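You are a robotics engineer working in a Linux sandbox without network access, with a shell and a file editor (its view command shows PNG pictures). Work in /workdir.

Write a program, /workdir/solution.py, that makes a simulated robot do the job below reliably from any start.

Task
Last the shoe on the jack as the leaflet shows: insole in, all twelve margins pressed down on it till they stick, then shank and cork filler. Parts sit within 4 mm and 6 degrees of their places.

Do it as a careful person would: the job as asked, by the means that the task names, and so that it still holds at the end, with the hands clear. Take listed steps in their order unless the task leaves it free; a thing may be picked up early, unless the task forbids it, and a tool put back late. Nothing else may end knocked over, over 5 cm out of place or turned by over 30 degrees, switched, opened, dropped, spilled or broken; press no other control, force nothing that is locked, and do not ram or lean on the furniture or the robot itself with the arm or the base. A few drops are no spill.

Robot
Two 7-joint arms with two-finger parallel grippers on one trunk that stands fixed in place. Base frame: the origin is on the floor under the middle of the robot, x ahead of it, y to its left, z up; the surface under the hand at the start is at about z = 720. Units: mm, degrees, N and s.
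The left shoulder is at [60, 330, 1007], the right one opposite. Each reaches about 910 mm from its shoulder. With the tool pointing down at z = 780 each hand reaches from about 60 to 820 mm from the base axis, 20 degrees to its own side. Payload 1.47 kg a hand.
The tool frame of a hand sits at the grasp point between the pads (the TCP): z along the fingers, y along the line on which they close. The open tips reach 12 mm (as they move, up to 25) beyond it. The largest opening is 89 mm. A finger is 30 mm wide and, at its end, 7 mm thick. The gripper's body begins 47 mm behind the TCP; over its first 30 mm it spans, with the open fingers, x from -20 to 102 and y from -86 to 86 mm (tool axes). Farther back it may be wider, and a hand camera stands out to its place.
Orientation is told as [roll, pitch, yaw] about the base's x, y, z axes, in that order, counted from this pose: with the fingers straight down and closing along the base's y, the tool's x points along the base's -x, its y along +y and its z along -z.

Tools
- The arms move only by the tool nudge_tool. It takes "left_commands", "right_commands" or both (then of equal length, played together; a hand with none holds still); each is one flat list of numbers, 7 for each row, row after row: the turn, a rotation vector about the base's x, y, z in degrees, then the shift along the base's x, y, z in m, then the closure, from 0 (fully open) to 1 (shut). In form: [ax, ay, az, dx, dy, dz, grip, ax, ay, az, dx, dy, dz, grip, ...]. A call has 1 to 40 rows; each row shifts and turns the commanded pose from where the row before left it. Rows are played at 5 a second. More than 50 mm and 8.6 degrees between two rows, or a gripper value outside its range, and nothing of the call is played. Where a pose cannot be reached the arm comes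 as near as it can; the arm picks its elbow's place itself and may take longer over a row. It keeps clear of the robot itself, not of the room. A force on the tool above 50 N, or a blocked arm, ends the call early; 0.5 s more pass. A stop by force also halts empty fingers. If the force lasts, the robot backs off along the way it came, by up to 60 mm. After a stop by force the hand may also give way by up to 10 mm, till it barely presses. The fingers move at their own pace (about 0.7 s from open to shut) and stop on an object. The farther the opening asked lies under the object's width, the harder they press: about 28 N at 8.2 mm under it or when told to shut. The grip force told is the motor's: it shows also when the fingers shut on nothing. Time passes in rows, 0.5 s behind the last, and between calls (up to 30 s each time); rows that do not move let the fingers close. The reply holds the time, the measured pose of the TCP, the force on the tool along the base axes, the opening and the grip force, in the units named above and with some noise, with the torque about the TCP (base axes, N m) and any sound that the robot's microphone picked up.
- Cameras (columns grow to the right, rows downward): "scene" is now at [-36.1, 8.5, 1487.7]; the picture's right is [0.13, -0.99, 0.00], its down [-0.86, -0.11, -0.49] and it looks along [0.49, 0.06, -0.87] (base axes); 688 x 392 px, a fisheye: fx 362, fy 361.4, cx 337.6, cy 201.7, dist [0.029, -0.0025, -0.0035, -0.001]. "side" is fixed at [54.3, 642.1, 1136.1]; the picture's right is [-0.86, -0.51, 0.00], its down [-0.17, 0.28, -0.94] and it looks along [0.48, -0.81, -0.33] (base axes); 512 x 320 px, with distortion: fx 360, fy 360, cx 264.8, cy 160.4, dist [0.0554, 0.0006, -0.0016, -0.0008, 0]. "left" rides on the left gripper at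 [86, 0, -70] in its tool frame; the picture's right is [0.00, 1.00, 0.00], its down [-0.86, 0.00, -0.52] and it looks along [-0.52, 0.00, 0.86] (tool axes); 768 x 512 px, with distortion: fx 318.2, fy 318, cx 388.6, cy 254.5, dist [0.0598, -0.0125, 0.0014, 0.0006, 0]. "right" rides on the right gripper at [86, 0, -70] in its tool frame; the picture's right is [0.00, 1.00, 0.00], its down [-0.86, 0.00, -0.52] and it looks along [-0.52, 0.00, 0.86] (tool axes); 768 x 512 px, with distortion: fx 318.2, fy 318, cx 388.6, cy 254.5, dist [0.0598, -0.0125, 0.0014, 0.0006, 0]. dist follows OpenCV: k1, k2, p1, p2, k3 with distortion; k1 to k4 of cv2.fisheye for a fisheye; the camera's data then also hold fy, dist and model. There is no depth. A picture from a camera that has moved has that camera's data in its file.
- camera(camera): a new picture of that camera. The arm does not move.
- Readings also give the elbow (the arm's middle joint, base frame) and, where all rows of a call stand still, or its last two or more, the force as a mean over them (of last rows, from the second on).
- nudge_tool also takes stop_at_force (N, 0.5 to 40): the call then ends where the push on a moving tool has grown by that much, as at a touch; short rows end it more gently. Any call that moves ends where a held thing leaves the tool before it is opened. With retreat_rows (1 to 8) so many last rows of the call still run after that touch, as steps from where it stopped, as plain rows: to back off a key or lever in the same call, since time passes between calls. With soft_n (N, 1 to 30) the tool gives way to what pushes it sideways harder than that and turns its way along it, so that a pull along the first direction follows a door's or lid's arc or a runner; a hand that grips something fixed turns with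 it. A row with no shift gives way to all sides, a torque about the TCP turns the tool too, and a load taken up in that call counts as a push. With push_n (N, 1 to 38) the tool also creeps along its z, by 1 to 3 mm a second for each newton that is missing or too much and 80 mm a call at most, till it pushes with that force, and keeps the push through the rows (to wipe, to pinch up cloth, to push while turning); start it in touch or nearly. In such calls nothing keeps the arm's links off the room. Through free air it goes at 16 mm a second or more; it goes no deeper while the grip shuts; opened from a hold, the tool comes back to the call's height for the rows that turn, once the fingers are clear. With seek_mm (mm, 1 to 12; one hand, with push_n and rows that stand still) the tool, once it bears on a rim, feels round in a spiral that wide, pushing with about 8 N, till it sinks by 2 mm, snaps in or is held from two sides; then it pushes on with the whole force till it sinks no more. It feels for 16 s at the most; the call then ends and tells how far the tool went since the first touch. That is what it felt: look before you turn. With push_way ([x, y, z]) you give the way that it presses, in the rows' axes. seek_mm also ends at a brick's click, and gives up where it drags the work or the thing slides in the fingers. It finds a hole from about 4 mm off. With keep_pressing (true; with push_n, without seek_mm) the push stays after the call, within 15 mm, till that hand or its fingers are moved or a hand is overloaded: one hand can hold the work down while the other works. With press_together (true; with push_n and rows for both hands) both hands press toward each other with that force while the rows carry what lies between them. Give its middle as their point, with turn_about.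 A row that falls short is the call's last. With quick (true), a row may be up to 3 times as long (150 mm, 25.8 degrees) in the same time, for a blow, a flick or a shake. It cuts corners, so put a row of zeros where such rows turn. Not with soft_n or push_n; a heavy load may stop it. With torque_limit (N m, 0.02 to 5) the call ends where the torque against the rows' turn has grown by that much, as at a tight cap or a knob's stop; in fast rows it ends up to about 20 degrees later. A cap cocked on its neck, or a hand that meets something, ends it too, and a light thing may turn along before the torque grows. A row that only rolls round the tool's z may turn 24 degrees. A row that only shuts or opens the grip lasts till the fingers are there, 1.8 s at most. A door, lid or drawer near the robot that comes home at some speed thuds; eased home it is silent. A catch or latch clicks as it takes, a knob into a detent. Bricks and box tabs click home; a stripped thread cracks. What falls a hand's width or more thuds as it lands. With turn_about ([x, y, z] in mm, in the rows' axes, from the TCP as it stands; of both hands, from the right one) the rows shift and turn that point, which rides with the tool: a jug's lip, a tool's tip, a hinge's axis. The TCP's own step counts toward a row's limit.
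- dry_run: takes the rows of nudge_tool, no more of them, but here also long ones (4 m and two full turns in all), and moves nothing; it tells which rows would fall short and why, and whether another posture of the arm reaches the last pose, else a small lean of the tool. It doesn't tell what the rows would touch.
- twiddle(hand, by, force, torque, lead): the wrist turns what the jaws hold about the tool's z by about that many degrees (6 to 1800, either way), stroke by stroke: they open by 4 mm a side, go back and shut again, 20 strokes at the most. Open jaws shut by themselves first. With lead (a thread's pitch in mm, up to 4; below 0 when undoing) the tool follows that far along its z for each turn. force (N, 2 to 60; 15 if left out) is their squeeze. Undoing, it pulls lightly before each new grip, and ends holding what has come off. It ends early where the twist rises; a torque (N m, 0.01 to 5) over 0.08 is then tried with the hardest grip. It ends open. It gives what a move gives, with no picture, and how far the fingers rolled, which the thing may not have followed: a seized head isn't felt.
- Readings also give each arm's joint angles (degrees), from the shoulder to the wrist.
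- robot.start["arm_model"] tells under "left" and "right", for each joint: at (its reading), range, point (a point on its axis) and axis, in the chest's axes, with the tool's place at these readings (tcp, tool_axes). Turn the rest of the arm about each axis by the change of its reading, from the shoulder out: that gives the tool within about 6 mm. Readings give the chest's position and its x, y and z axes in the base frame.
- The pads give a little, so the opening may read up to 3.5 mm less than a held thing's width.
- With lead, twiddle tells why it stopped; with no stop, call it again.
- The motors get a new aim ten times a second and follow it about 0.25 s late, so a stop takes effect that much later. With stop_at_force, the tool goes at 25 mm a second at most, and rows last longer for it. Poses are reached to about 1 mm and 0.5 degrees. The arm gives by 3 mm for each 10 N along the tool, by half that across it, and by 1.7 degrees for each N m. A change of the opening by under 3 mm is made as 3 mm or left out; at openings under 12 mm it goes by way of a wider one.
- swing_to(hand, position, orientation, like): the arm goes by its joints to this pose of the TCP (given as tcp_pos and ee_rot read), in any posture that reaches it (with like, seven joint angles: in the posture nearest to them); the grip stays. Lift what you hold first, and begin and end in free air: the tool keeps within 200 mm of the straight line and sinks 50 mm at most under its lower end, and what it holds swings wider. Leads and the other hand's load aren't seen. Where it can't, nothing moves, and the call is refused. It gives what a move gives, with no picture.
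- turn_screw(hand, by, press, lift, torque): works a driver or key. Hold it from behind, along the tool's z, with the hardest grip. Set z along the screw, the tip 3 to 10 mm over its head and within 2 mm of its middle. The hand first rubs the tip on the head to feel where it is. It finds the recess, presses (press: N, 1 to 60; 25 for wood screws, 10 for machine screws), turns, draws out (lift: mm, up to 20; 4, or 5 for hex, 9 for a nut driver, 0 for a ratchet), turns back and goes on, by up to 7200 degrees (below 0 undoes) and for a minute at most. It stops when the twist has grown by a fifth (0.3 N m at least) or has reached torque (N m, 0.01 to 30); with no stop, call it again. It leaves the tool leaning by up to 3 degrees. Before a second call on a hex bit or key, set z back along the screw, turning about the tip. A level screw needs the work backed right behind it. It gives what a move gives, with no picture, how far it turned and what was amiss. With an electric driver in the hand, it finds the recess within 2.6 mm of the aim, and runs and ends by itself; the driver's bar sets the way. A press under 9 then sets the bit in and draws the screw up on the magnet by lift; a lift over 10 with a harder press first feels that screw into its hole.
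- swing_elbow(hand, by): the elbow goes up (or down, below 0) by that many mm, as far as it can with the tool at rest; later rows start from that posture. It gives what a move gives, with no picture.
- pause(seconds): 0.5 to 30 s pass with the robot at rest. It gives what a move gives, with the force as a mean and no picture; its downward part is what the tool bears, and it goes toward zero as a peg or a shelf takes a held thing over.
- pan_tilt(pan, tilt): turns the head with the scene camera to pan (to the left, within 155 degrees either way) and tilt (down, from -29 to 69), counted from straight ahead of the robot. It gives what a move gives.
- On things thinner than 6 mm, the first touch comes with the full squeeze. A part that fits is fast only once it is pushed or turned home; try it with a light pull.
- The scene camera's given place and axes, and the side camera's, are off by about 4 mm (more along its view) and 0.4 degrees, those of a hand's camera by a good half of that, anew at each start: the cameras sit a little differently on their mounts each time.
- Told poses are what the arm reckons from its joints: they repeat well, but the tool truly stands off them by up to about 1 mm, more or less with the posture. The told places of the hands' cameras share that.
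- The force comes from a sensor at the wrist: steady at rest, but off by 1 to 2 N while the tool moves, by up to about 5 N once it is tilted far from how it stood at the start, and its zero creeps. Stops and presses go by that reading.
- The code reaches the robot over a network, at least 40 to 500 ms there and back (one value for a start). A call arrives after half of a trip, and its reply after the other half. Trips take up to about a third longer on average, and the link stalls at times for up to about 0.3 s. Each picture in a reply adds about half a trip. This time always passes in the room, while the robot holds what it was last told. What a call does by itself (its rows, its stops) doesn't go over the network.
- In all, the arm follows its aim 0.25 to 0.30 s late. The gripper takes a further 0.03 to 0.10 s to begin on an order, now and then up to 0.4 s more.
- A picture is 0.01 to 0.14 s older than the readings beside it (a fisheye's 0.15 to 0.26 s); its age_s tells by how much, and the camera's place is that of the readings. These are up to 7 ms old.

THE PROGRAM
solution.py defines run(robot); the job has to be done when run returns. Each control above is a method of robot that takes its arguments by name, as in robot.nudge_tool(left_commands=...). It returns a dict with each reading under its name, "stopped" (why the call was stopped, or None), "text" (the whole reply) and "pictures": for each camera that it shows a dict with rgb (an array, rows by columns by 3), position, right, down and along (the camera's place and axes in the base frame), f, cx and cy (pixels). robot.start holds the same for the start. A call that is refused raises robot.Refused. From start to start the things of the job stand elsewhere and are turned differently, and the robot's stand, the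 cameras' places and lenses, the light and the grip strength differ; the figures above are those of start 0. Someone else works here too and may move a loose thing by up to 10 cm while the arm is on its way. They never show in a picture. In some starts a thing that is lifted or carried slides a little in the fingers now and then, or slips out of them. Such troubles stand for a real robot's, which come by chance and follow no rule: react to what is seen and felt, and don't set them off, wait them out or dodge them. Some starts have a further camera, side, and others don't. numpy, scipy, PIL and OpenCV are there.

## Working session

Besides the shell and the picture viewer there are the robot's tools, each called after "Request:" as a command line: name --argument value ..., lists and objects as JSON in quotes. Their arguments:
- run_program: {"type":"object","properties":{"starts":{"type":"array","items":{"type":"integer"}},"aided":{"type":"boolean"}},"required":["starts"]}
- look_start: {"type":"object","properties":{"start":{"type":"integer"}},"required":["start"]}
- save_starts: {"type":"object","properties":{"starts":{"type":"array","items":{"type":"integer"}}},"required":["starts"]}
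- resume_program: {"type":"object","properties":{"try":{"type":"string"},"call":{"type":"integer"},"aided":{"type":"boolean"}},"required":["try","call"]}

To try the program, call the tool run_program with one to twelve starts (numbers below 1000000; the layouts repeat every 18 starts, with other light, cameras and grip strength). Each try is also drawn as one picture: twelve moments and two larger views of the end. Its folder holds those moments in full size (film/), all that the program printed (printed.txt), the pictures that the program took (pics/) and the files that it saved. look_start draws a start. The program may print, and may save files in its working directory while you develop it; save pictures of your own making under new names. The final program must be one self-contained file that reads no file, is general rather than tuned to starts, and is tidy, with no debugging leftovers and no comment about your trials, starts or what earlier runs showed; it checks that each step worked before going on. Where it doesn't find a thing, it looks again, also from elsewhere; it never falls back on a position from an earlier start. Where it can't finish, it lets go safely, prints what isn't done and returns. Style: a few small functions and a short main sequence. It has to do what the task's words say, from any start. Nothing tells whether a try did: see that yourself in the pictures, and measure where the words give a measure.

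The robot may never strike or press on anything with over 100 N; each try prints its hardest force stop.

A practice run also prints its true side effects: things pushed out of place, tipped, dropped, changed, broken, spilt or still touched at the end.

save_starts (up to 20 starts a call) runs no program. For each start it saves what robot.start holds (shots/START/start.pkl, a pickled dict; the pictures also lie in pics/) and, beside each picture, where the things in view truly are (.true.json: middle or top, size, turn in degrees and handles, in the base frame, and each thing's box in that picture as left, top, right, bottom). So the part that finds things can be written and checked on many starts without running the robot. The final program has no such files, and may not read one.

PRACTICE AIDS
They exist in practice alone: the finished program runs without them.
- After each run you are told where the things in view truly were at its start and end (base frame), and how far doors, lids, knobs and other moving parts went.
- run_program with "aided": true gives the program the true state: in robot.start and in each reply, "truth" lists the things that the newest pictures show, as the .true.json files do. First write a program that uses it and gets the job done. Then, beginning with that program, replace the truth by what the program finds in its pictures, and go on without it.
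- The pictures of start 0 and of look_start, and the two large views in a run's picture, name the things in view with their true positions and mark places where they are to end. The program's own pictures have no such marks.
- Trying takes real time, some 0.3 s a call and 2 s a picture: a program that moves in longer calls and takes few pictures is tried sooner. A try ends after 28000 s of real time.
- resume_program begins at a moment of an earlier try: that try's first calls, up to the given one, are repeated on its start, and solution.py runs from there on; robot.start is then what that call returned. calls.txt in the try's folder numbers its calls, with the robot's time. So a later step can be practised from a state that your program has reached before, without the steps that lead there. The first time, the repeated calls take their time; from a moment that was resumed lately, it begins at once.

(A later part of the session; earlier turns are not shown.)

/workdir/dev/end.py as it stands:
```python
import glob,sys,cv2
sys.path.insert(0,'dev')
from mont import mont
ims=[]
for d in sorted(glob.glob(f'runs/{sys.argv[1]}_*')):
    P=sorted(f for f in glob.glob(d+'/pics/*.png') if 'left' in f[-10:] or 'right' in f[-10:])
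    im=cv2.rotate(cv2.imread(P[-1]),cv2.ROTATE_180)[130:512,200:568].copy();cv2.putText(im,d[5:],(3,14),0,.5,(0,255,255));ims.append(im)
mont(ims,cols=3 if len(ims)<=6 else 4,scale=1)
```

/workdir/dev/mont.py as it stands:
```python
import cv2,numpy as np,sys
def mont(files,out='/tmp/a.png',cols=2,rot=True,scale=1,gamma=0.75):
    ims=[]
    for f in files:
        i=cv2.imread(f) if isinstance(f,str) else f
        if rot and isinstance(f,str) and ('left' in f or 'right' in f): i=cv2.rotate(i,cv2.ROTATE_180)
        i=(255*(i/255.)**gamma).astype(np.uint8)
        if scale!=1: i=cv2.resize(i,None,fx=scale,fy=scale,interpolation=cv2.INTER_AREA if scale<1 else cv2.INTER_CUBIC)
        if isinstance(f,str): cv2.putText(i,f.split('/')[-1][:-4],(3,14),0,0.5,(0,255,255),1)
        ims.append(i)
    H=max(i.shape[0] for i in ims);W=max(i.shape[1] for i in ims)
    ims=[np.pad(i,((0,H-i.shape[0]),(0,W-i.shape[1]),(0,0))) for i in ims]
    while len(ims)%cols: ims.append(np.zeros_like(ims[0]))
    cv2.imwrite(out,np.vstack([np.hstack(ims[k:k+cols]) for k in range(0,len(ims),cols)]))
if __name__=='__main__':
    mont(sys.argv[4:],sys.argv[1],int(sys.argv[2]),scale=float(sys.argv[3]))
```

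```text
truly, parts that move: jack shoe inner ball margin turns from 0 (shut) to 102 (open) degrees: 102 at the start, -0 to 102 on the way, 0.5 at the end; jack shoe inner waist margin turns from 0 (shut) to 102 (open) degrees: 102 at the start, -0 to 108.2 on the way, 0.5 at the end; jack shoe inner toe margin turns from 0 (shut) to 102 (open) degrees: 102 at the start, -0 to 102 on the way, 0.5 at the end; jack shoe inner quarter margin turns from 0 (shut) to 102 (open) degrees: 102 at the start, -0 to 102 on the way, 0.5 at the end; jack shoe toe tip margin turns from 0 (shut) to 102 (open) degrees: 102 at the start, -0 to 102 on the way, 0.5 at the end; jack shoe inner heel corner margin turns from 0 (shut) to 102 (open) degrees: 102 at the start, -0 to 102 on the way, 0.5 at the end; jack shoe outer waist margin turns from 0 (shut) to 102 (open) degrees: 102 at the start, -0 to 106 on the way, 0.5 at the end; jack shoe outer toe margin turns from 0 (shut) to 102 (open) degrees: 102 at the start, -0 to 102.1 on the way, 0.5 at the end

start 140007: the program ran to its end; ended at 384 s after 233 calls; force stops 0; side effects: none; picture: runs/076_start140007/film.png
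truly, at the start (base frame, mm): riveted insole board middle [388.0, 123.0, 754.0], turned -12.0 degrees; wooden shank middle [390.0, -208.0, 752.0], turned -20.0 degrees; cork filler middle [527.0, -260.0, 752.0], turned -20.0 degrees; jack shoe inner ball margin middle [462.0, -28.0, 849.0], turned to 102.0 degrees (shut 0.0, open 102.0); jack shoe inner toe margin middle [525.0, -36.0, 847.0], turned to 102.0 degrees (shut 0.0, open 102.0); jack shoe inner waist margin middle [393.0, -42.0, 848.0], turned to 102.0 degrees (shut 0.0, open 102.0); jack shoe toe tip margin middle [558.0, -72.0, 846.0], turned to 102.0 degrees (shut 0.0, open 102.0); jack shoe inner quarter margin middle [329.0, -41.0, 847.0], turned to 102.0 degrees (shut 0.0, open 102.0); jack shoe outer toe margin middle [525.0, -108.0, 847.0], turned to 102.0 degrees (shut 0.0, open 102.0); jack shoe outer ball margin middle [464.0, -124.0, 848.0], turned to 102.0 degrees (shut 0.0, open 102.0); jack shoe outer waist margin middle [393.0, -115.0, 847.0], turned to 102.0 degrees (shut 0.0, open 102.0); jack shoe inner heel corner margin middle [284.0, -44.0, 847.0], turned to 102.0 degrees (shut 0.0, open 102.0); jack shoe outer quarter margin middle [329.0, -111.0, 846.0], turned to 102.0 degrees (shut 0.0, open 102.0); jack shoe heel back margin middle [266.0, -75.0, 847.0], turned to 102.0 degrees (shut 0.0, open 102.0); jack shoe outer heel corner margin middle [284.0, -105.0, 847.0], turned to 102.0 degrees (shut 0.0, open 102.0); insole rest middle [388.0, 124.0, 735.0], turned -12.0 degrees
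truly, at the end (base frame, mm): riveted insole board middle [412.0, -75.0, 838.0], turned -1.0 degrees; wooden shank middle [375.0, -77.0, 839.0], turned -1.0 degrees; cork filler middle [485.0, -75.0, 839.0], turned 1.0 degrees; jack shoe outer quarter margin middle [329.0, -98.0, 839.0], turned to 0.5 degrees (shut 0.0, open 102.0); jack shoe outer waist margin middle [394.0, -102.0, 839.0], turned to 0.5 degrees (shut 0.0, open 102.0); jack shoe outer heel corner margin middle [291.0, -93.0, 839.0], turned to 0.5 degrees (shut 0.0, open 102.0); jack shoe outer ball margin middle [464.0, -109.0, 839.0], turned to 0.5 degrees (shut 0.0, open 102.0); jack shoe heel back margin middle [280.0, -75.0, 839.0], turned to 0.5 degrees (shut 0.0, open 102.0); jack shoe inner heel corner margin middle [291.0, -57.0, 839.0], turned to 0.5 degrees (shut 0.0, open 102.0); jack shoe inner quarter margin middle [328.0, -54.0, 839.0], turned to 0.5 degrees (shut 0.0, open 102.0); filler rest middle [465.0, -236.0, 735.0], turned -20.0 degrees; jack shoe inner waist margin middle [394.0, -57.0, 839.0], turned to 0.5 degrees (shut 0.0, open 102.0); lasted black shoe middle [515.0, 540.0, 786.0], turned -90.0 degrees; jack shoe outer toe margin middle [520.0, -97.0, 839.0], turned to 0.5 degrees (shut 0.0, open 102.0); jack shoe inner ball margin middle [465.0, -43.0, 839.0], turned to 0.5 degrees (shut 0.0, open 102.0); insole rest middle [388.0, 123.0, 735.0], turned -12.0 degrees
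truly, parts that move: jack shoe inner ball margin turns from 0 (shut) to 102 (open) degrees: 102 at the start, -0 to 102 on the way, 0.5 at the end; jack shoe inner toe margin turns from 0 (shut) to 102 (open) degrees: 102 at the start, -0 to 102 on the way, 0.5 at the end; jack shoe inner waist margin turns from 0 (shut) to 102 (open) degrees: 102 at the start, -0 to 113.7 on the way, 0.5 at the end; jack shoe toe tip margin turns from 0 (shut) to 102 (open) degrees: 102 at the start, -0 to 102 on the way, 0.5 at the end; jack shoe inner quarter margin turns from 0 (shut) to 102 (open) degrees: 102 at the start, -0 to 102 on the way, 0.5 at the end; jack shoe outer toe margin turns from 0 (shut) to 102 (open) degrees: 102 at the start, -0 to 102 on the way, 0.5 at the end; jack shoe outer ball margin turns from 0 (shut) to 102 (open) degrees: 102 at the start, -0 to 102 on the way, 0.5 at the end; jack shoe outer waist margin turns from 0 (shut) to 102 (open) degrees: 102 at the start, -0 to 115.8 on the way, 0.5 at the end

start 140008: the program ran to its end; ended at 478 s after 259 calls; force stops 0; side effects: none; picture: runs/076_start140008/film.png
truly, at the start (base frame, mm): riveted insole board middle [496.0, 140.0, 754.0], turned 27.0 degrees; wooden shank middle [529.0, -75.0, 752.0], turned -21.0 degrees; cork filler middle [666.0, -129.0, 752.0], turned -21.0 degrees; jack shoe inner heel corner margin middle [434.0, 56.0, 847.0], turned to 102.0 degrees (shut 0.0, open 102.0); jack shoe heel back margin middle [416.0, 25.0, 847.0], turned to 102.0 degrees (shut 0.0, open 102.0); jack shoe inner quarter margin middle [479.0, 60.0, 847.0], turned to 102.0 degrees (shut 0.0, open 102.0); jack shoe outer heel corner margin middle [434.0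, -5.0, 847.0], turned to 102.0 degrees (shut 0.0, open 102.0); jack shoe outer quarter margin middle [478.0, -11.0, 846.0], turned to 102.0 degrees (shut 0.0, open 102.0); jack shoe inner waist margin middle [543.0, 58.0, 848.0], turned to 102.0 degrees (shut 0.0, open 102.0); jack shoe outer waist margin middle [543.0, -15.0, 847.0], turned to 102.0 degrees (shut 0.0, open 102.0); jack shoe inner ball margin middle [612.0, 72.0, 849.0], turned to 102.0 degrees (shut 0.0, open 102.0); insole rest middle [496.0, 141.0, 735.0], turned 27.0 degrees; jack shoe outer ball margin middle [614.0, -24.0, 848.0], turned to 102.0 degrees (shut 0.0, open 102.0); jack shoe inner toe margin middle [675.0, 64.0, 847.0], turned to 102.0 degrees (shut 0.0, open 102.0); jack shoe outer toe margin middle [675.0, -8.0, 847.0], turned to 102.0 degrees (shut 0.0, open 102.0)
truly, at the end (base frame, mm): riveted insole board middle [563.0, 24.0, 838.0], turned 0.0 degrees; wooden shank middle [526.0, 23.0, 839.0], turned 0.0 degrees; cork filler middle [634.0, 23.0, 839.0], turned 0.0 degrees; jack shoe inner heel corner margin middle [441.0, 43.0, 839.0], turned to 0.5 degrees (shut 0.0, open 102.0); jack shoe inner quarter margin middle [478.0, 46.0, 839.0], turned to 0.5 degrees (shut 0.0, open 102.0); jack shoe heel back margin middle [430.0, 25.0, 839.0], turned to 0.5 degrees (shut 0.0, open 102.0); jack shoe outer heel corner margin middle [441.0, 7.0, 839.0], turned to 0.5 degrees (shut 0.0, open 102.0); insole rest middle [496.0, 141.0, 735.0], turned 27.0 degrees; jack shoe inner waist margin middle [544.0, 43.0, 839.0], turned to 0.5 degrees (shut 0.0, open 102.0); jack shoe outer quarter margin middle [479.0, 2.0, 839.0], turned to 0.5 degrees (shut 0.0, open 102.0)
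truly, parts that move: jack shoe inner heel corner margin turns from 0 (shut) to 102 (open) degrees: 102 at the start, -0 to 102 on the way, 0.5 at the end; jack shoe heel back margin turns from 0 (shut) to 102 (open) degrees: 102 at the start, -0 to 102 on the way, 0.5 at the end; jack shoe inner quarter margin turns from 0 (shut) to 102 (open) degrees: 102 at the start, -0 to 102 on the way, 0.5 at the end; jack shoe outer heel corner margin turns from 0 (shut) to 102 (open) degrees: 102 at the start, -0 to 102 on the way, 0.5 at the end; jack shoe outer quarter margin turns from 0 (shut) to 102 (open) degrees: 102 at the start, -0 to 102 on the way, 0.5 at the end; jack shoe inner waist margin turns from 0 (shut) to 102 (open) degrees: 102 at the start, -0 to 111.3 on the way, 0.5 at the end; jack shoe outer waist margin turns from 0 (shut) to 102 (open) degrees: 102 at the start, -0 to 107.8 on the way, 0.5 at the end; jack shoe inner ball margin turns from 0 (shut) to 102 (open) degrees: 102 at the start, -0 to 102 on the way, 0.5 at the end

start 140009: the program ran to its end; ended at 406 s after 238 calls; force stops 0; side effects: none; picture: runs/076_start140009/film.png
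truly, at the start (base frame, mm): riveted insole board middle [466.0, 224.0, 754.0], turned -22.0 degrees; wooden shank middle [323.0, 6.0, 752.0], turned -28.0 degrees; cork filler middle [452.0, -63.0, 752.0], turned -28.0 degrees; jack shoe inner waist margin middle [443.0, 108.0, 848.0], turned to 102.0 degrees (shut 0.0, open 102.0); jack shoe inner ball margin middle [512.0, 122.0, 849.0], turned to 102.0 degrees (shut 0.0, open 102.0); jack shoe inner quarter margin middle [379.0, 109.0, 847.0], turned to 102.0 degrees (shut 0.0, open 102.0); jack shoe inner heel corner margin middle [334.0, 106.0, 847.0], turned to 102.0 degrees (shut 0.0, open 102.0); jack shoe outer quarter margin middle [378.0, 39.0, 846.0], turned to 102.0 degrees (shut 0.0, open 102.0); jack shoe outer heel corner margin middle [334.0, 45.0, 847.0], turned to 102.0 degrees (shut 0.0, open 102.0); jack shoe inner toe margin middle [575.0, 114.0, 847.0], turned to 102.0 degrees (shut 0.0, open 102.0); jack shoe outer waist margin middle [443.0, 35.0, 847.0], turned to 102.0 degrees (shut 0.0, open 102.0); jack shoe heel back margin middle [316.0, 75.0, 847.0], turned to 102.0 degrees (shut 0.0, open 102.0); jack shoe outer ball margin middle [514.0, 26.0, 848.0], turned to 102.0 degrees (shut 0.0, open 102.0); jack shoe toe tip margin middle [608.0, 78.0, 846.0], turned to 102.0 degrees (shut 0.0, open 102.0); jack shoe outer toe margin middle [575.0, 42.0, 847.0], turned to 102.0 degrees (shut 0.0, open 102.0); insole rest middle [466.0, 225.0, 735.0], turned -22.0 degrees
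truly, at the end (base frame, mm): riveted insole board middle [461.0, 75.0, 838.0], turned -1.0 degrees; wooden shank middle [423.0, 73.0, 839.0], turned -1.0 degrees; cork filler middle [535.0, 75.0, 839.0], turned 1.0 degrees; jack shoe inner heel corner margin middle [341.0, 93.0, 839.0], turned to 0.5 degrees (shut 0.0, open 102.0); jack shoe inner quarter margin middle [378.0, 96.0, 839.0], turned to 0.5 degrees (shut 0.0, open 102.0); jack shoe heel back margin middle [330.0, 75.0, 839.0], turned to 0.5 degrees (shut 0.0, open 102.0); jack shoe inner waist margin middle [444.0, 93.0, 839.0], turned to 0.5 degrees (shut 0.0, open 102.0); jack shoe outer heel corner margin middle [341.0, 57.0, 839.0], turned to 0.5 degrees (shut 0.0, open 102.0); jack shoe outer quarter margin middle [379.0, 52.0, 839.0], turned to 0.5 degrees (shut 0.0, open 102.0); insole rest middle [466.0, 225.0, 735.0], turned -22.0 degrees; jack shoe inner ball margin middle [515.0, 107.0, 839.0], turned to 0.5 degrees (shut 0.0, open 102.0); jack shoe outer waist margin middle [444.0, 48.0, 839.0], turned to 0.5 degrees (shut 0.0, open 102.0); jack shoe inner toe margin middle [570.0, 102.0, 839.0], turned to 0.5 degrees (shut 0.0, open 102.0); jack shoe outer ball margin middle [514.0, 41.0, 839.0], turned to 0.5 degrees (shut 0.0, open 102.0); jack shoe toe tip margin middle [596.0, 78.0, 839.0], turned to 0.5 degrees (shut 0.0, open 102.0); jack shoe outer toe margin middle [570.0, 53.0, 839.0], turned to 0.5 degrees (shut 0.0, open 102.0)
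truly, parts that move: jack shoe inner waist margin turns from 0 (shut) to 102 (open) degrees: 102 at the start, -0 to 110.7 on the way, 0.5 at the end; jack shoe inner ball margin turns from 0 (shut) to 102 (open) degrees: 102 at the start, -0 to 102 on the way, 0.5 at the end; jack shoe inner quarter margin turns from 0 (shut) to 102 (open) degrees: 102 at the start, -0 to 102 on the way, 0.5 at the end; jack shoe inner heel corner margin turns from 0 (shut) to 102 (open) degrees: 102 at the start, -0 to 102 on the way, 0.5 at the end; jack shoe outer quarter margin turns from 0 (shut) to 102 (open) degrees: 102 at the start, -0 to 102 on the way, 0.5 at the end; jack shoe outer heel corner margin turns from 0 (shut) to 102 (open) degrees: 102 at the start, -0 to 102 on the way, 0.5 at the end; jack shoe inner toe margin turns from 0 (shut) to 102 (open) degrees: 102 at the start, -0 to 102 on the way, 0.5 at the end; jack shoe outer waist margin turns from 0 (shut) to 102 (open) degrees: 102 at the start, -0 to 108 on the way, 0.5 at the end

start 140010: the program ran to its end; ended at 375 s after 238 calls; force stops 0; side effects: none; picture: runs/076_start140010/film.png
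truly, at the start (base frame, mm): riveted insole board middle [417.0, 139.0, 754.0], turned -27.0 degrees; wooden shank middle [350.0, -152.0, 752.0], turned 4.0 degrees; cork filler middle [496.0, -141.0, 752.0], turned 4.0 degrees; jack shoe outer ball margin middle [464.0, -74.0, 848.0], turned to 102.0 degrees (shut 0.0, open 102.0); jack shoe outer waist margin middle [393.0, -65.0, 847.0], turned to 102.0 degrees (shut 0.0, open 102.0); jack shoe outer quarter margin middle [328.0, -61.0, 846.0], turned to 102.0 degrees (shut 0.0, open 102.0); jack shoe inner waist margin middle [393.0, 8.0, 848.0], turned to 102.0 degrees (shut 0.0, open 102.0); jack shoe outer toe margin middle [525.0, -58.0, 847.0], turned to 102.0 degrees (shut 0.0, open 102.0); jack shoe inner quarter margin middle [329.0, 9.0, 847.0], turned to 102.0 degrees (shut 0.0, open 102.0); jack shoe inner ball margin middle [462.0, 22.0, 849.0], turned to 102.0 degrees (shut 0.0, open 102.0); jack shoe outer heel corner margin middle [284.0, -55.0, 847.0], turned to 102.0 degrees (shut 0.0, open 102.0); jack shoe inner heel corner margin middle [284.0, 6.0, 847.0], turned to 102.0 degrees (shut 0.0, open 102.0); jack shoe heel back margin middle [266.0, -25.0, 847.0], turned to 102.0 degrees (shut 0.0, open 102.0); jack shoe toe tip margin middle [558.0, -22.0, 846.0], turned to 102.0 degrees (shut 0.0, open 102.0); jack shoe inner toe margin middle [525.0, 14.0, 847.0], turned to 102.0 degrees (shut 0.0, open 102.0); filler rest middle [430.0, -146.0, 735.0], turned 4.0 degrees
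truly, at the end (base frame, mm): riveted insole board middle [412.0, -26.0, 838.0], turned -1.0 degrees; wooden shank middle [376.0, -27.0, 839.0], turned -1.0 degrees; cork filler middle [484.0, -26.0, 839.0], turned 0.0 degrees; jack shoe outer quarter margin middle [329.0, -48.0, 839.0], turned to 0.5 degrees (shut 0.0, open 102.0); jack shoe outer waist margin middle [394.0, -52.0, 839.0], turned to 0.5 degrees (shut 0.0, open 102.0); jack shoe outer heel corner margin middle [291.0, -43.0, 839.0], turned to 0.5 degrees (shut 0.0, open 102.0); jack shoe outer ball margin middle [464.0, -59.0, 839.0], turned to 0.5 degrees (shut 0.0, open 102.0); filler rest middle [431.0, -154.0, 735.0], turned 6.0 degrees; jack shoe heel back margin middle [280.0, -25.0, 839.0], turned to 0.5 degrees (shut 0.0, open 102.0); insole rest middle [418.0, 139.0, 735.0], turned -27.0 degrees; lasted black shoe middle [515.0, 590.0, 786.0], turned -90.0 degrees; jack shoe inner heel corner margin middle [291.0, -7.0, 839.0], turned to 0.5 degrees (shut 0.0, open 102.0); jack shoe inner quarter margin middle [328.0, -4.0, 839.0], turned to 0.5 degrees (shut 0.0, open 102.0); jack shoe inner waist margin middle [394.0, -7.0, 839.0], turned to 0.5 degrees (shut 0.0, open 102.0); jack shoe outer toe margin middle [520.0, -47.0, 839.0], turned to 0.5 degrees (shut 0.0, open 102.0); jack shoe inner ball margin middle [465.0, 7.0, 839.0], turned to 0.5 degrees (shut 0.0, open 102.0)
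truly, parts that move: jack shoe outer ball margin turns from 0 (shut) to 102 (open) degrees: 102 at the start, -0 to 102 on the way, 0.5 at the end; jack shoe outer waist margin turns from 0 (shut) to 102 (open) degrees: 102 at the start, -0 to 105 on the way, 0.5 at the end; jack shoe outer quarter margin turns from 0 (shut) to 102 (open) degrees: 102 at the start, -0 to 102 on the way, 0.5 at the end; jack shoe inner waist margin turns from 0 (shut) to 102 (open) degrees: 102 at the start, -0 to 105.8 on the way, 0.5 at the end; jack shoe outer toe margin turns from 0 (shut) to 102 (open) degrees: 102 at the start, -0 to 102 on the way, 0.5 at the end; jack shoe inner quarter margin turns from 0 (shut) to 102 (open) degrees: 102 at the start, -0 to 102 on the way, 0.5 at the end; jack shoe inner ball margin turns from 0 (shut) to 102 (open) degrees: 102 at the start, -0 to 102 on the way, 0.5 at the end; jack shoe outer heel corner margin turns from 0 (shut) to 102 (open) degrees: 102 at the start, -0 to 102 on the way, 0.5 at the end

start 140011: the program ran to its end; ended at 423 s after 253 calls; force stops 0; side effects: none; picture: runs/076_start140011/film.png
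truly, at the start (base frame, mm): riveted insole board middle [731.0, 107.0, 754.0], turned -30.0 degrees; wooden shank middle [475.0, -101.0, 752.0], turned -16.0 degrees; cork filler middle [616.0, -143.0, 752.0], turned -16.0 degrees; jack shoe heel back margin middle [524.0, 77.0, 847.0], turned to 102.0 degrees (shut 0.0, open 102.0); jack shoe outer heel corner margin middle [515.0, 43.0, 847.0], turned to 102.0 degrees (shut 0.0, open 102.0); jack shoe inner heel corner margin middle [558.0, 86.0, 847.0], turned to 102.0 degrees (shut 0.0, open 102.0); jack shoe outer quarter margin middle [543.0, 7.0, 846.0], turned to 102.0 degrees (shut 0.0, open 102.0); jack shoe inner quarter margin middle [593.0, 57.0, 847.0], turned to 102.0 degrees (shut 0.0, open 102.0); jack shoe outer waist margin middle [585.0, -41.0, 847.0], turned to 102.0 degrees (shut 0.0, open 102.0); jack shoe inner waist margin middle [637.0, 10.0, 848.0], turned to 102.0 degrees (shut 0.0, open 102.0); jack shoe inner ball margin middle [696.0, -29.0, 849.0], turned to 102.0 degrees (shut 0.0, open 102.0); jack shoe outer ball margin middle [629.0, -98.0, 848.0], turned to 102.0 degrees (shut 0.0, open 102.0); jack shoe outer toe margin middle [684.0, -130.0, 847.0], turned to 102.0 degrees (shut 0.0, open 102.0); insole rest middle [731.0, 107.0, 735.0], turned -30.0 degrees; jack shoe inner toe margin middle [735.0, -79.0, 847.0], turned to 102.0 degrees (shut 0.0, open 102.0); filler rest middle [552.0, -124.0, 735.0], turned -16.0 degrees
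truly, at the end (base frame, mm): riveted insole board middle [628.0, -26.0, 838.0], turned -45.0 degrees; wooden shank middle [600.0, -1.0, 839.0], turned -45.0 degrees; cork filler middle [678.0, -78.0, 839.0], turned -44.0 degrees; jack shoe heel back margin middle [534.0, 67.0, 839.0], turned to 0.5 degrees (shut 0.0, open 102.0); jack shoe inner heel corner margin middle [554.0, 72.0, 839.0], turned to 0.5 degrees (shut 0.0, open 102.0); jack shoe outer heel corner margin middle [528.0, 46.0, 839.0], turned to 0.5 degrees (shut 0.0, open 102.0); filler rest middle [536.0, -142.0, 735.0], turned -20.0 degrees
truly, parts that move: jack shoe heel back margin turns from 0 (shut) to 102 (open) degrees: 102 at the start, -0 to 102 on the way, 0.5 at the end; jack shoe outer heel corner margin turns from 0 (shut) to 102 (open) degrees: 102 at the start, -0 to 104.2 on the way, 0.5 at the end; jack shoe inner heel corner margin turns from 0 (shut) to 102 (open) degrees: 102 at the start, -0 to 102 on the way, 0.5 at the end; jack shoe outer quarter margin turns from 0 (shut) to 102 (open) degrees: 102 at the start, -0 to 102 on the way, 0.5 at the end; jack shoe inner quarter margin turns from 0 (shut) to 102 (open) degrees: 102 at the start, -0 to 102 on the way, 0.5 at the end; jack shoe outer waist margin turns from 0 (shut) to 102 (open) degrees: 102 at the start, -0 to 102 on the way, 0.5 at the end; jack shoe inner waist margin turns from 0 (shut) to 102 (open) degrees: 102 at the start, -0 to 102 on the way, 0.5 at the end; jack shoe inner ball margin turns from 0 (shut) to 102 (open) degrees: 102 at the start, -0 to 102 on the way, 0.5 at the end

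start 140012: the program ran to its end; ended at 386 s after 222 calls; force stops 0; side effects: none; picture: runs/076_start140012/film.png
truly, at the start (base frame, mm): riveted insole board middle [458.0, 168.0, 754.0], turned -10.0 degrees; wooden shank middle [414.0, -150.0, 752.0], turned -25.0 degrees; cork filler middle [547.0, -213.0, 752.0], turned -25.0 degrees; jack shoe inner heel corner margin middle [384.0, 6.0, 847.0], turned to 102.0 degrees (shut 0.0, open 102.0); jack shoe inner quarter margin middle [429.0, 9.0, 847.0], turned to 102.0 degrees (shut 0.0, open 102.0); jack shoe heel back margin middle [366.0, -25.0, 847.0], turned to 102.0 degrees (shut 0.0, open 102.0); jack shoe inner waist margin middle [493.0, 8.0, 848.0], turned to 102.0 degrees (shut 0.0, open 102.0); jack shoe outer heel corner margin middle [384.0, -55.0, 847.0], turned to 102.0 degrees (shut 0.0, open 102.0); jack shoe outer quarter margin middle [428.0, -61.0, 846.0], turned to 102.0 degrees (shut 0.0, open 102.0); jack shoe inner ball margin middle [562.0, 22.0, 849.0], turned to 102.0 degrees (shut 0.0, open 102.0); jack shoe outer waist margin middle [493.0, -65.0, 847.0], turned to 102.0 degrees (shut 0.0, open 102.0); insole rest middle [458.0, 169.0, 735.0], turned -10.0 degrees; jack shoe inner toe margin middle [625.0, 14.0, 847.0], turned to 102.0 degrees (shut 0.0, open 102.0); jack shoe outer ball margin middle [564.0, -74.0, 848.0], turned to 102.0 degrees (shut 0.0, open 102.0); jack shoe outer toe margin middle [625.0, -58.0, 847.0], turned to 102.0 degrees (shut 0.0, open 102.0); jack shoe toe tip margin middle [658.0, -22.0, 846.0], turned to 102.0 degrees (shut 0.0, open 102.0)
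truly, at the end (base frame, mm): riveted insole board middle [514.0, -25.0, 838.0], turned 0.0 degrees; wooden shank middle [477.0, -27.0, 839.0], turned 0.0 degrees; cork filler middle [586.0, -26.0, 839.0], turned 0.0 degrees; jack shoe outer heel corner margin middle [391.0, -43.0, 839.0], turned to 0.5 degrees (shut 0.0, open 102.0); jack shoe outer quarter margin middle [429.0, -48.0, 839.0], turned to 0.5 degrees (shut 0.0, open 102.0); insole rest middle [458.0, 169.0, 735.0], turned -10.0 degrees; jack shoe heel back margin middle [380.0, -25.0, 839.0], turned to 0.5 degrees (shut 0.0, open 102.0); filler rest middle [486.0, -185.0, 735.0], turned -25.0 degrees; jack shoe outer waist margin middle [494.0, -52.0, 839.0], turned to 0.5 degrees (shut 0.0, open 102.0); jack shoe inner heel corner margin middle [391.0, -7.0, 839.0], turned to 0.5 degrees (shut 0.0, open 102.0); jack shoe inner quarter margin middle [428.0, -4.0, 839.0], turned to 0.5 degrees (shut 0.0, open 102.0); jack shoe outer ball margin middle [564.0, -59.0, 839.0], turned to 0.5 degrees (shut 0.0, open 102.0); jack shoe inner waist margin middle [494.0, -7.0, 839.0], turned to 0.4 degrees (shut 0.0, open 102.0)
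truly, parts that move: jack shoe inner heel corner margin turns from 0 (shut) to 102 (open) degrees: 102 at the start, -0 to 102 on the way, 0.5 at the end; jack shoe inner quarter margin turns from 0 (shut) to 102 (open) degrees: 102 at the start, -0 to 102 on the way, 0.5 at the end; jack shoe heel back margin turns from 0 (shut) to 102 (open) degrees: 102 at the start, -0 to 102 on the way, 0.5 at the end; jack shoe inner waist margin turns from 0 (shut) to 102 (open) degrees: 102 at the start, -0 to 115.4 on the way, 0.4 at the end; jack shoe outer heel corner margin turns from 0 (shut) to 102 (open) degrees: 102 at the start, -0 to 102 on the way, 0.5 at the end; jack shoe outer quarter margin turns from 0 (shut) to 102 (open) degrees: 102 at the start, -0 to 102 on the way, 0.5 at the end; jack shoe inner ball margin turns from 0 (shut) to 102 (open) degrees: 102 at the start, -0 to 102 on the way, 0.5 at the end; jack shoe outer waist margin turns from 0 (shut) to 102 (open) degrees: 102 at the start, -0 to 114.1 on the way, 0.5 at the end

start 140013: the program ran to its end; ended at 411 s after 230 calls; force stops 0; side effects: none; picture: runs/076_start140013/film.png
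truly, at the start (base frame, mm): riveted insole board middle [591.0, 155.0, 754.0], turned -25.0 degrees; wooden shank middle [511.0, -79.0, 752.0], turned -33.0 degrees; cork filler middle [635.0, -160.0, 752.0], turned -33.0 degrees; jack shoe outer heel corner margin middle [434.0, -5.0, 847.0], turned to 102.0 degrees (shut 0.0, open 102.0); jack shoe inner heel corner margin middle [434.0, 56.0, 847.0], turned to 102.0 degrees (shut 0.0, open 102.0); jack shoe outer quarter margin middle [478.0, -11.0, 846.0], turned to 102.0 degrees (shut 0.0, open 102.0); jack shoe inner quarter margin middle [479.0, 60.0, 847.0], turned to 102.0 degrees (shut 0.0, open 102.0); jack shoe heel back margin middle [416.0, 25.0, 847.0], turned to 102.0 degrees (shut 0.0, open 102.0); jack shoe outer waist margin middle [543.0, -15.0, 847.0], turned to 102.0 degrees (shut 0.0, open 102.0); jack shoe inner waist margin middle [543.0, 58.0, 848.0], turned to 102.0 degrees (shut 0.0, open 102.0); jack shoe outer ball margin middle [614.0, -24.0, 848.0], turned to 102.0 degrees (shut 0.0, open 102.0); jack shoe inner ball margin middle [612.0, 72.0, 849.0], turned to 102.0 degrees (shut 0.0, open 102.0); filler rest middle [579.0, -123.0, 735.0], turned -33.0 degrees; jack shoe outer toe margin middle [675.0, -8.0, 847.0], turned to 102.0 degrees (shut 0.0, open 102.0); jack shoe inner toe margin middle [675.0, 64.0, 847.0], turned to 102.0 degrees (shut 0.0, open 102.0); insole rest middle [591.0, 156.0, 735.0], turned -25.0 degrees
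truly, at the end (base frame, mm): riveted insole board middle [564.0, 26.0, 838.0], turned 0.0 degrees; wooden shank middle [527.0, 23.0, 839.0], turned 0.0 degrees; cork filler middle [636.0, 24.0, 839.0], turned 0.0 degrees; jack shoe inner heel corner margin middle [441.0, 43.0, 839.0], turned to 0.5 degrees (shut 0.0, open 102.0); jack shoe inner quarter margin middle [478.0, 46.0, 839.0], turned to 0.5 degrees (shut 0.0, open 102.0); jack shoe heel back margin middle [430.0, 25.0, 839.0], turned to 0.5 degrees (shut 0.0, open 102.0); jack shoe outer heel corner margin middle [441.0, 7.0, 839.0], turned to 0.6 degrees (shut 0.0, open 102.0); jack shoe inner waist margin middle [544.0, 43.0, 839.0], turned to 0.5 degrees (shut 0.0, open 102.0); jack shoe outer quarter margin middle [479.0, 2.0, 839.0], turned to 0.5 degrees (shut 0.0, open 102.0)
truly, parts that move: jack shoe outer heel corner margin turns from 0 (shut) to 102 (open) degrees: 102 at the start, -0 to 102 on the way, 0.6 at the end; jack shoe inner heel corner margin turns from 0 (shut) to 102 (open) degrees: 102 at the start, -0 to 102 on the way, 0.5 at the end; jack shoe outer quarter margin turns from 0 (shut) to 102 (open) degrees: 102 at the start, -0 to 102 on the way, 0.5 at the end; jack shoe inner quarter margin turns from 0 (shut) to 102 (open) degrees: 102 at the start, -0 to 102 on the way, 0.5 at the end; jack shoe heel back margin turns from 0 (shut) to 102 (open) degrees: 102 at the start, -0 to 102 on the way, 0.5 at the end; jack shoe outer waist margin turns from 0 (shut) to 102 (open) degrees: 102 at the start, -0 to 112.3 on the way, 0.5 at the end; jack shoe inner waist margin turns from 0 (shut) to 102 (open) degrees: 102 at the start, -0 to 113.8 on the way, 0.5 at the end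; jack shoe outer ball margin turns from 0 (shut) to 102 (open) degrees: 102 at the start, -0 to 102 on the way, 0.5 at the end

start 140014: the program ran to its end; ended at 467 s after 222 calls; force stops 0; side effects: none; picture: runs/076_start140014/film.png
truly, at the start (base frame, mm): riveted insole board middle [437.0, 177.0, 754.0], turned 14.0 degrees; wooden shank middle [395.0, -124.0, 752.0], turned -19.0 degrees; cork filler middle [533.0, -173.0, 752.0], turned -19.0 degrees; jack shoe inner waist margin middle [443.0, 58.0, 848.0], turned to 102.0 degrees (shut 0.0, open 102.0); jack shoe inner quarter margin middle [379.0, 59.0, 847.0], turned to 102.0 degrees (shut 0.0, open 102.0); jack shoe inner ball margin middle [512.0, 72.0, 849.0], turned to 102.0 degrees (shut 0.0, open 102.0); jack shoe inner heel corner margin middle [334.0, 56.0, 847.0], turned to 102.0 degrees (shut 0.0, open 102.0); jack shoe heel back margin middle [316.0, 25.0, 847.0], turned to 102.0 degrees (shut 0.0, open 102.0); jack shoe inner toe margin middle [575.0, 64.0, 847.0], turned to 102.0 degrees (shut 0.0, open 102.0); jack shoe outer waist margin middle [443.0, -15.0, 847.0], turned to 102.0 degrees (shut 0.0, open 102.0); jack shoe outer quarter margin middle [378.0, -11.0, 846.0], turned to 102.0 degrees (shut 0.0, open 102.0); jack shoe outer heel corner margin middle [334.0, -5.0, 847.0], turned to 102.0 degrees (shut 0.0, open 102.0); jack shoe outer ball margin middle [514.0, -24.0, 848.0], turned to 102.0 degrees (shut 0.0, open 102.0); insole rest middle [437.0, 177.0, 735.0], turned 14.0 degrees; jack shoe toe tip margin middle [608.0, 28.0, 846.0], turned to 102.0 degrees (shut 0.0, open 102.0); jack shoe outer toe margin middle [575.0, -8.0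, 847.0], turned to 102.0 degrees (shut 0.0, open 102.0)
truly, at the end (base frame, mm): riveted insole board middle [464.0, 25.0, 838.0], turned 0.0 degrees; wooden shank middle [428.0, 23.0, 839.0], turned 0.0 degrees; cork filler middle [536.0, 25.0, 839.0], turned -1.0 degrees; jack shoe inner heel corner margin middle [341.0, 43.0, 839.0], turned to 0.5 degrees (shut 0.0, open 102.0); jack shoe inner quarter margin middle [378.0, 46.0, 839.0], turned to 0.5 degrees (shut 0.0, open 102.0); insole rest middle [437.0, 177.0, 735.0], turned 14.0 degrees; jack shoe heel back margin middle [330.0, 25.0, 839.0], turned to 0.5 degrees (shut 0.0, open 102.0); jack shoe inner waist margin middle [444.0, 43.0, 839.0], turned to 0.5 degrees (shut 0.0, open 102.0); filler rest middle [470.0, -150.0, 735.0], turned -19.0 degrees; jack shoe outer heel corner margin middle [341.0, 7.0, 839.0], turned to 0.6 degrees (shut 0.0, open 102.0); jack shoe inner ball margin middle [515.0, 57.0, 839.0], turned to 0.5 degrees (shut 0.0, open 102.0); jack shoe outer quarter margin middle [379.0, 2.0, 839.0], turned to 0.5 degrees (shut 0.0, open 102.0); jack shoe outer waist margin middle [444.0, -2.0, 839.0], turned to 0.5 degrees (shut 0.0, open 102.0); jack shoe inner toe margin middle [570.0, 52.0, 839.0], turned to 0.5 degrees (shut 0.0, open 102.0); jack shoe outer ball margin middle [514.0, -9.0, 839.0], turned to 0.5 degrees (shut 0.0, open 102.0)
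truly, parts that move: jack shoe inner waist margin turns from 0 (shut) to 102 (open) degrees: 102 at the start, -0 to 108.9 on the way, 0.5 at the end; jack shoe inner quarter margin turns from 0 (shut) to 102 (open) degrees: 102 at the start, -0 to 102 on the way, 0.5 at the end; jack shoe inner ball margin turns from 0 (shut) to 102 (open) degrees: 102 at the start, -0 to 102 on the way, 0.5 at the end; jack shoe inner heel corner margin turns from 0 (shut) to 102 (open) degrees: 102 at the start, -0 to 102 on the way, 0.5 at the end; jack shoe heel back margin turns from 0 (shut) to 102 (open) degrees: 102 at the start, -0 to 102 on the way, 0.5 at the end; jack shoe inner toe margin turns from 0 (shut) to 102 (open) degrees: 102 at the start, -0 to 102 on the way, 0.5 at the end; jack shoe outer waist margin turns from 0 (shut) to 102 (open) degrees: 102 at the start, -0 to 104.2 on the way, 0.5 at the end; jack shoe outer quarter margin turns from 0 (shut) to 102 (open) degrees: 102 at the start, -0 to 102 on the way, 0.5 at the end

start 140015: the program ran to its end; ended at 453 s after 238 calls; force stops 0; side effects: none; picture: runs/076_start140015/film.png
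truly, at the start (base frame, mm): riveted insole board middle [348.0, 202.0, 754.0], turned -26.0 degrees; wooden shank middle [333.0, -71.0, 752.0], turned -31.0 degrees; cork filler middle [459.0, -147.0, 752.0], turned -31.0 degrees; jack shoe inner quarter margin middle [329.0, 59.0, 847.0], turned to 102.0 degrees (shut 0.0, open 102.0); jack shoe inner waist margin middle [393.0, 57.0, 848.0], turned to 102.0 degrees (shut 0.0, open 102.0); jack shoe inner heel corner margin middle [284.0, 56.0, 847.0], turned to 102.0 degrees (shut 0.0, open 102.0); jack shoe inner ball margin middle [462.0, 72.0, 849.0], turned to 102.0 degrees (shut 0.0, open 102.0); jack shoe outer waist margin middle [393.0, -15.0, 847.0], turned to 102.0 degrees (shut 0.0, open 102.0); jack shoe heel back margin middle [266.0, 25.0, 847.0], turned to 102.0 degrees (shut 0.0, open 102.0); jack shoe outer quarter margin middle [328.0, -11.0, 846.0], turned to 102.0 degrees (shut 0.0, open 102.0); jack shoe outer ball margin middle [464.0, -24.0, 848.0], turned to 102.0 degrees (shut 0.0, open 102.0); jack shoe outer heel corner margin middle [284.0, -5.0, 847.0], turned to 102.0 degrees (shut 0.0, open 102.0); jack shoe inner toe margin middle [525.0, 64.0, 847.0], turned to 102.0 degrees (shut 0.0, open 102.0); jack shoe outer toe margin middle [525.0, -9.0, 847.0], turned to 102.0 degrees (shut 0.0, open 102.0); jack shoe toe tip margin middle [558.0, 28.0, 846.0], turned to 102.0 degrees (shut 0.0, open 102.0); insole rest middle [349.0, 203.0, 735.0], turned -26.0 degrees
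truly, at the end (base frame, mm): riveted insole board middle [413.0, 26.0, 838.0], turned 0.0 degrees; wooden shank middle [376.0, 24.0, 839.0], turned 0.0 degrees; cork filler middle [486.0, 24.0, 839.0], turned 0.0 degrees; insole rest middle [348.0, 203.0, 735.0], turned -26.0 degrees; jack shoe inner quarter margin middle [328.0, 46.0, 839.0], turned to 0.5 degrees (shut 0.0, open 102.0); jack shoe inner heel corner margin middle [291.0, 43.0, 839.0], turned to 0.5 degrees (shut 0.0, open 102.0); jack shoe inner waist margin middle [394.0, 43.0, 839.0], turned to 0.5 degrees (shut 0.0, open 102.0); jack shoe inner ball margin middle [465.0, 57.0, 839.0], turned to 0.5 degrees (shut 0.0, open 102.0); jack shoe heel back margin middle [280.0, 25.0, 839.0], turned to 0.5 degrees (shut 0.0, open 102.0); filler rest middle [403.0, -118.0, 735.0], turned -31.0 degrees; jack shoe outer heel corner margin middle [291.0, 7.0, 839.0], turned to 0.5 degrees (shut 0.0, open 102.0); jack shoe outer quarter margin middle [329.0, 1.0, 839.0], turned to 0.5 degrees (shut 0.0, open 102.0); jack shoe inner toe margin middle [520.0, 52.0, 839.0], turned to 0.5 degrees (shut 0.0, open 102.0); jack shoe outer waist margin middle [394.0, -2.0, 839.0], turned to 0.5 degrees (shut 0.0, open 102.0); jack shoe outer ball margin middle [464.0, -10.0, 839.0], turned to 0.5 degrees (shut 0.0, open 102.0); lasted black shoe middle [515.0, 640.0, 786.0], turned -90.0 degrees
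truly, parts that move: jack shoe inner quarter margin turns from 0 (shut) to 102 (open) degrees: 102 at the start, -0 to 102 on the way, 0.5 at the end; jack shoe inner waist margin turns from 0 (shut) to 102 (open) degrees: 102 at the start, -0 to 112.4 on the way, 0.5 at the end; jack shoe inner heel corner margin turns from 0 (shut) to 102 (open) degrees: 102 at the start, -0 to 102 on the way, 0.5 at the end; jack shoe inner ball margin turns from 0 (shut) to 102 (open) degrees: 102 at the start, -0 to 102 on the way, 0.5 at the end; jack shoe outer waist margin turns from 0 (shut) to 102 (open) degrees: 102 at the start, -0 to 115.3 on the way, 0.5 at the end; jack shoe heel back margin turns from 0 (shut) to 102 (open) degrees: 102 at the start, -0 to 102 on the way, 0.5 at the end; jack shoe outer quarter margin turns from 0 (shut) to 102 (open) degrees: 102 at the start, -0 to 102 on the way, 0.5 at the end; jack shoe outer ball margin turns from 0 (shut) to 102 (open) degrees: 102 at the start, -0 to 102 on the way, 0.5 at the end
```

```bash
cd /workdir && wc -c runs/076_*/printed.txt; python3 dev/end.py 076
```

```text
0 runs/076_start140004/printed.txt
0 runs/076_start140005/printed.txt
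0 runs/076_start140006/printed.txt
0 runs/076_start140007/printed.txt
0 runs/076_start140008/printed.txt
0 runs/076_start140009/printed.txt
0 runs/076_start140010/printed.txt
0 runs/076_start140011/printed.txt
0 runs/076_start140012/printed.txt
0 runs/076_start140013/printed.txt
0 runs/076_start140014/printed.txt
0 runs/076_start140015/printed.txt
0 total
```

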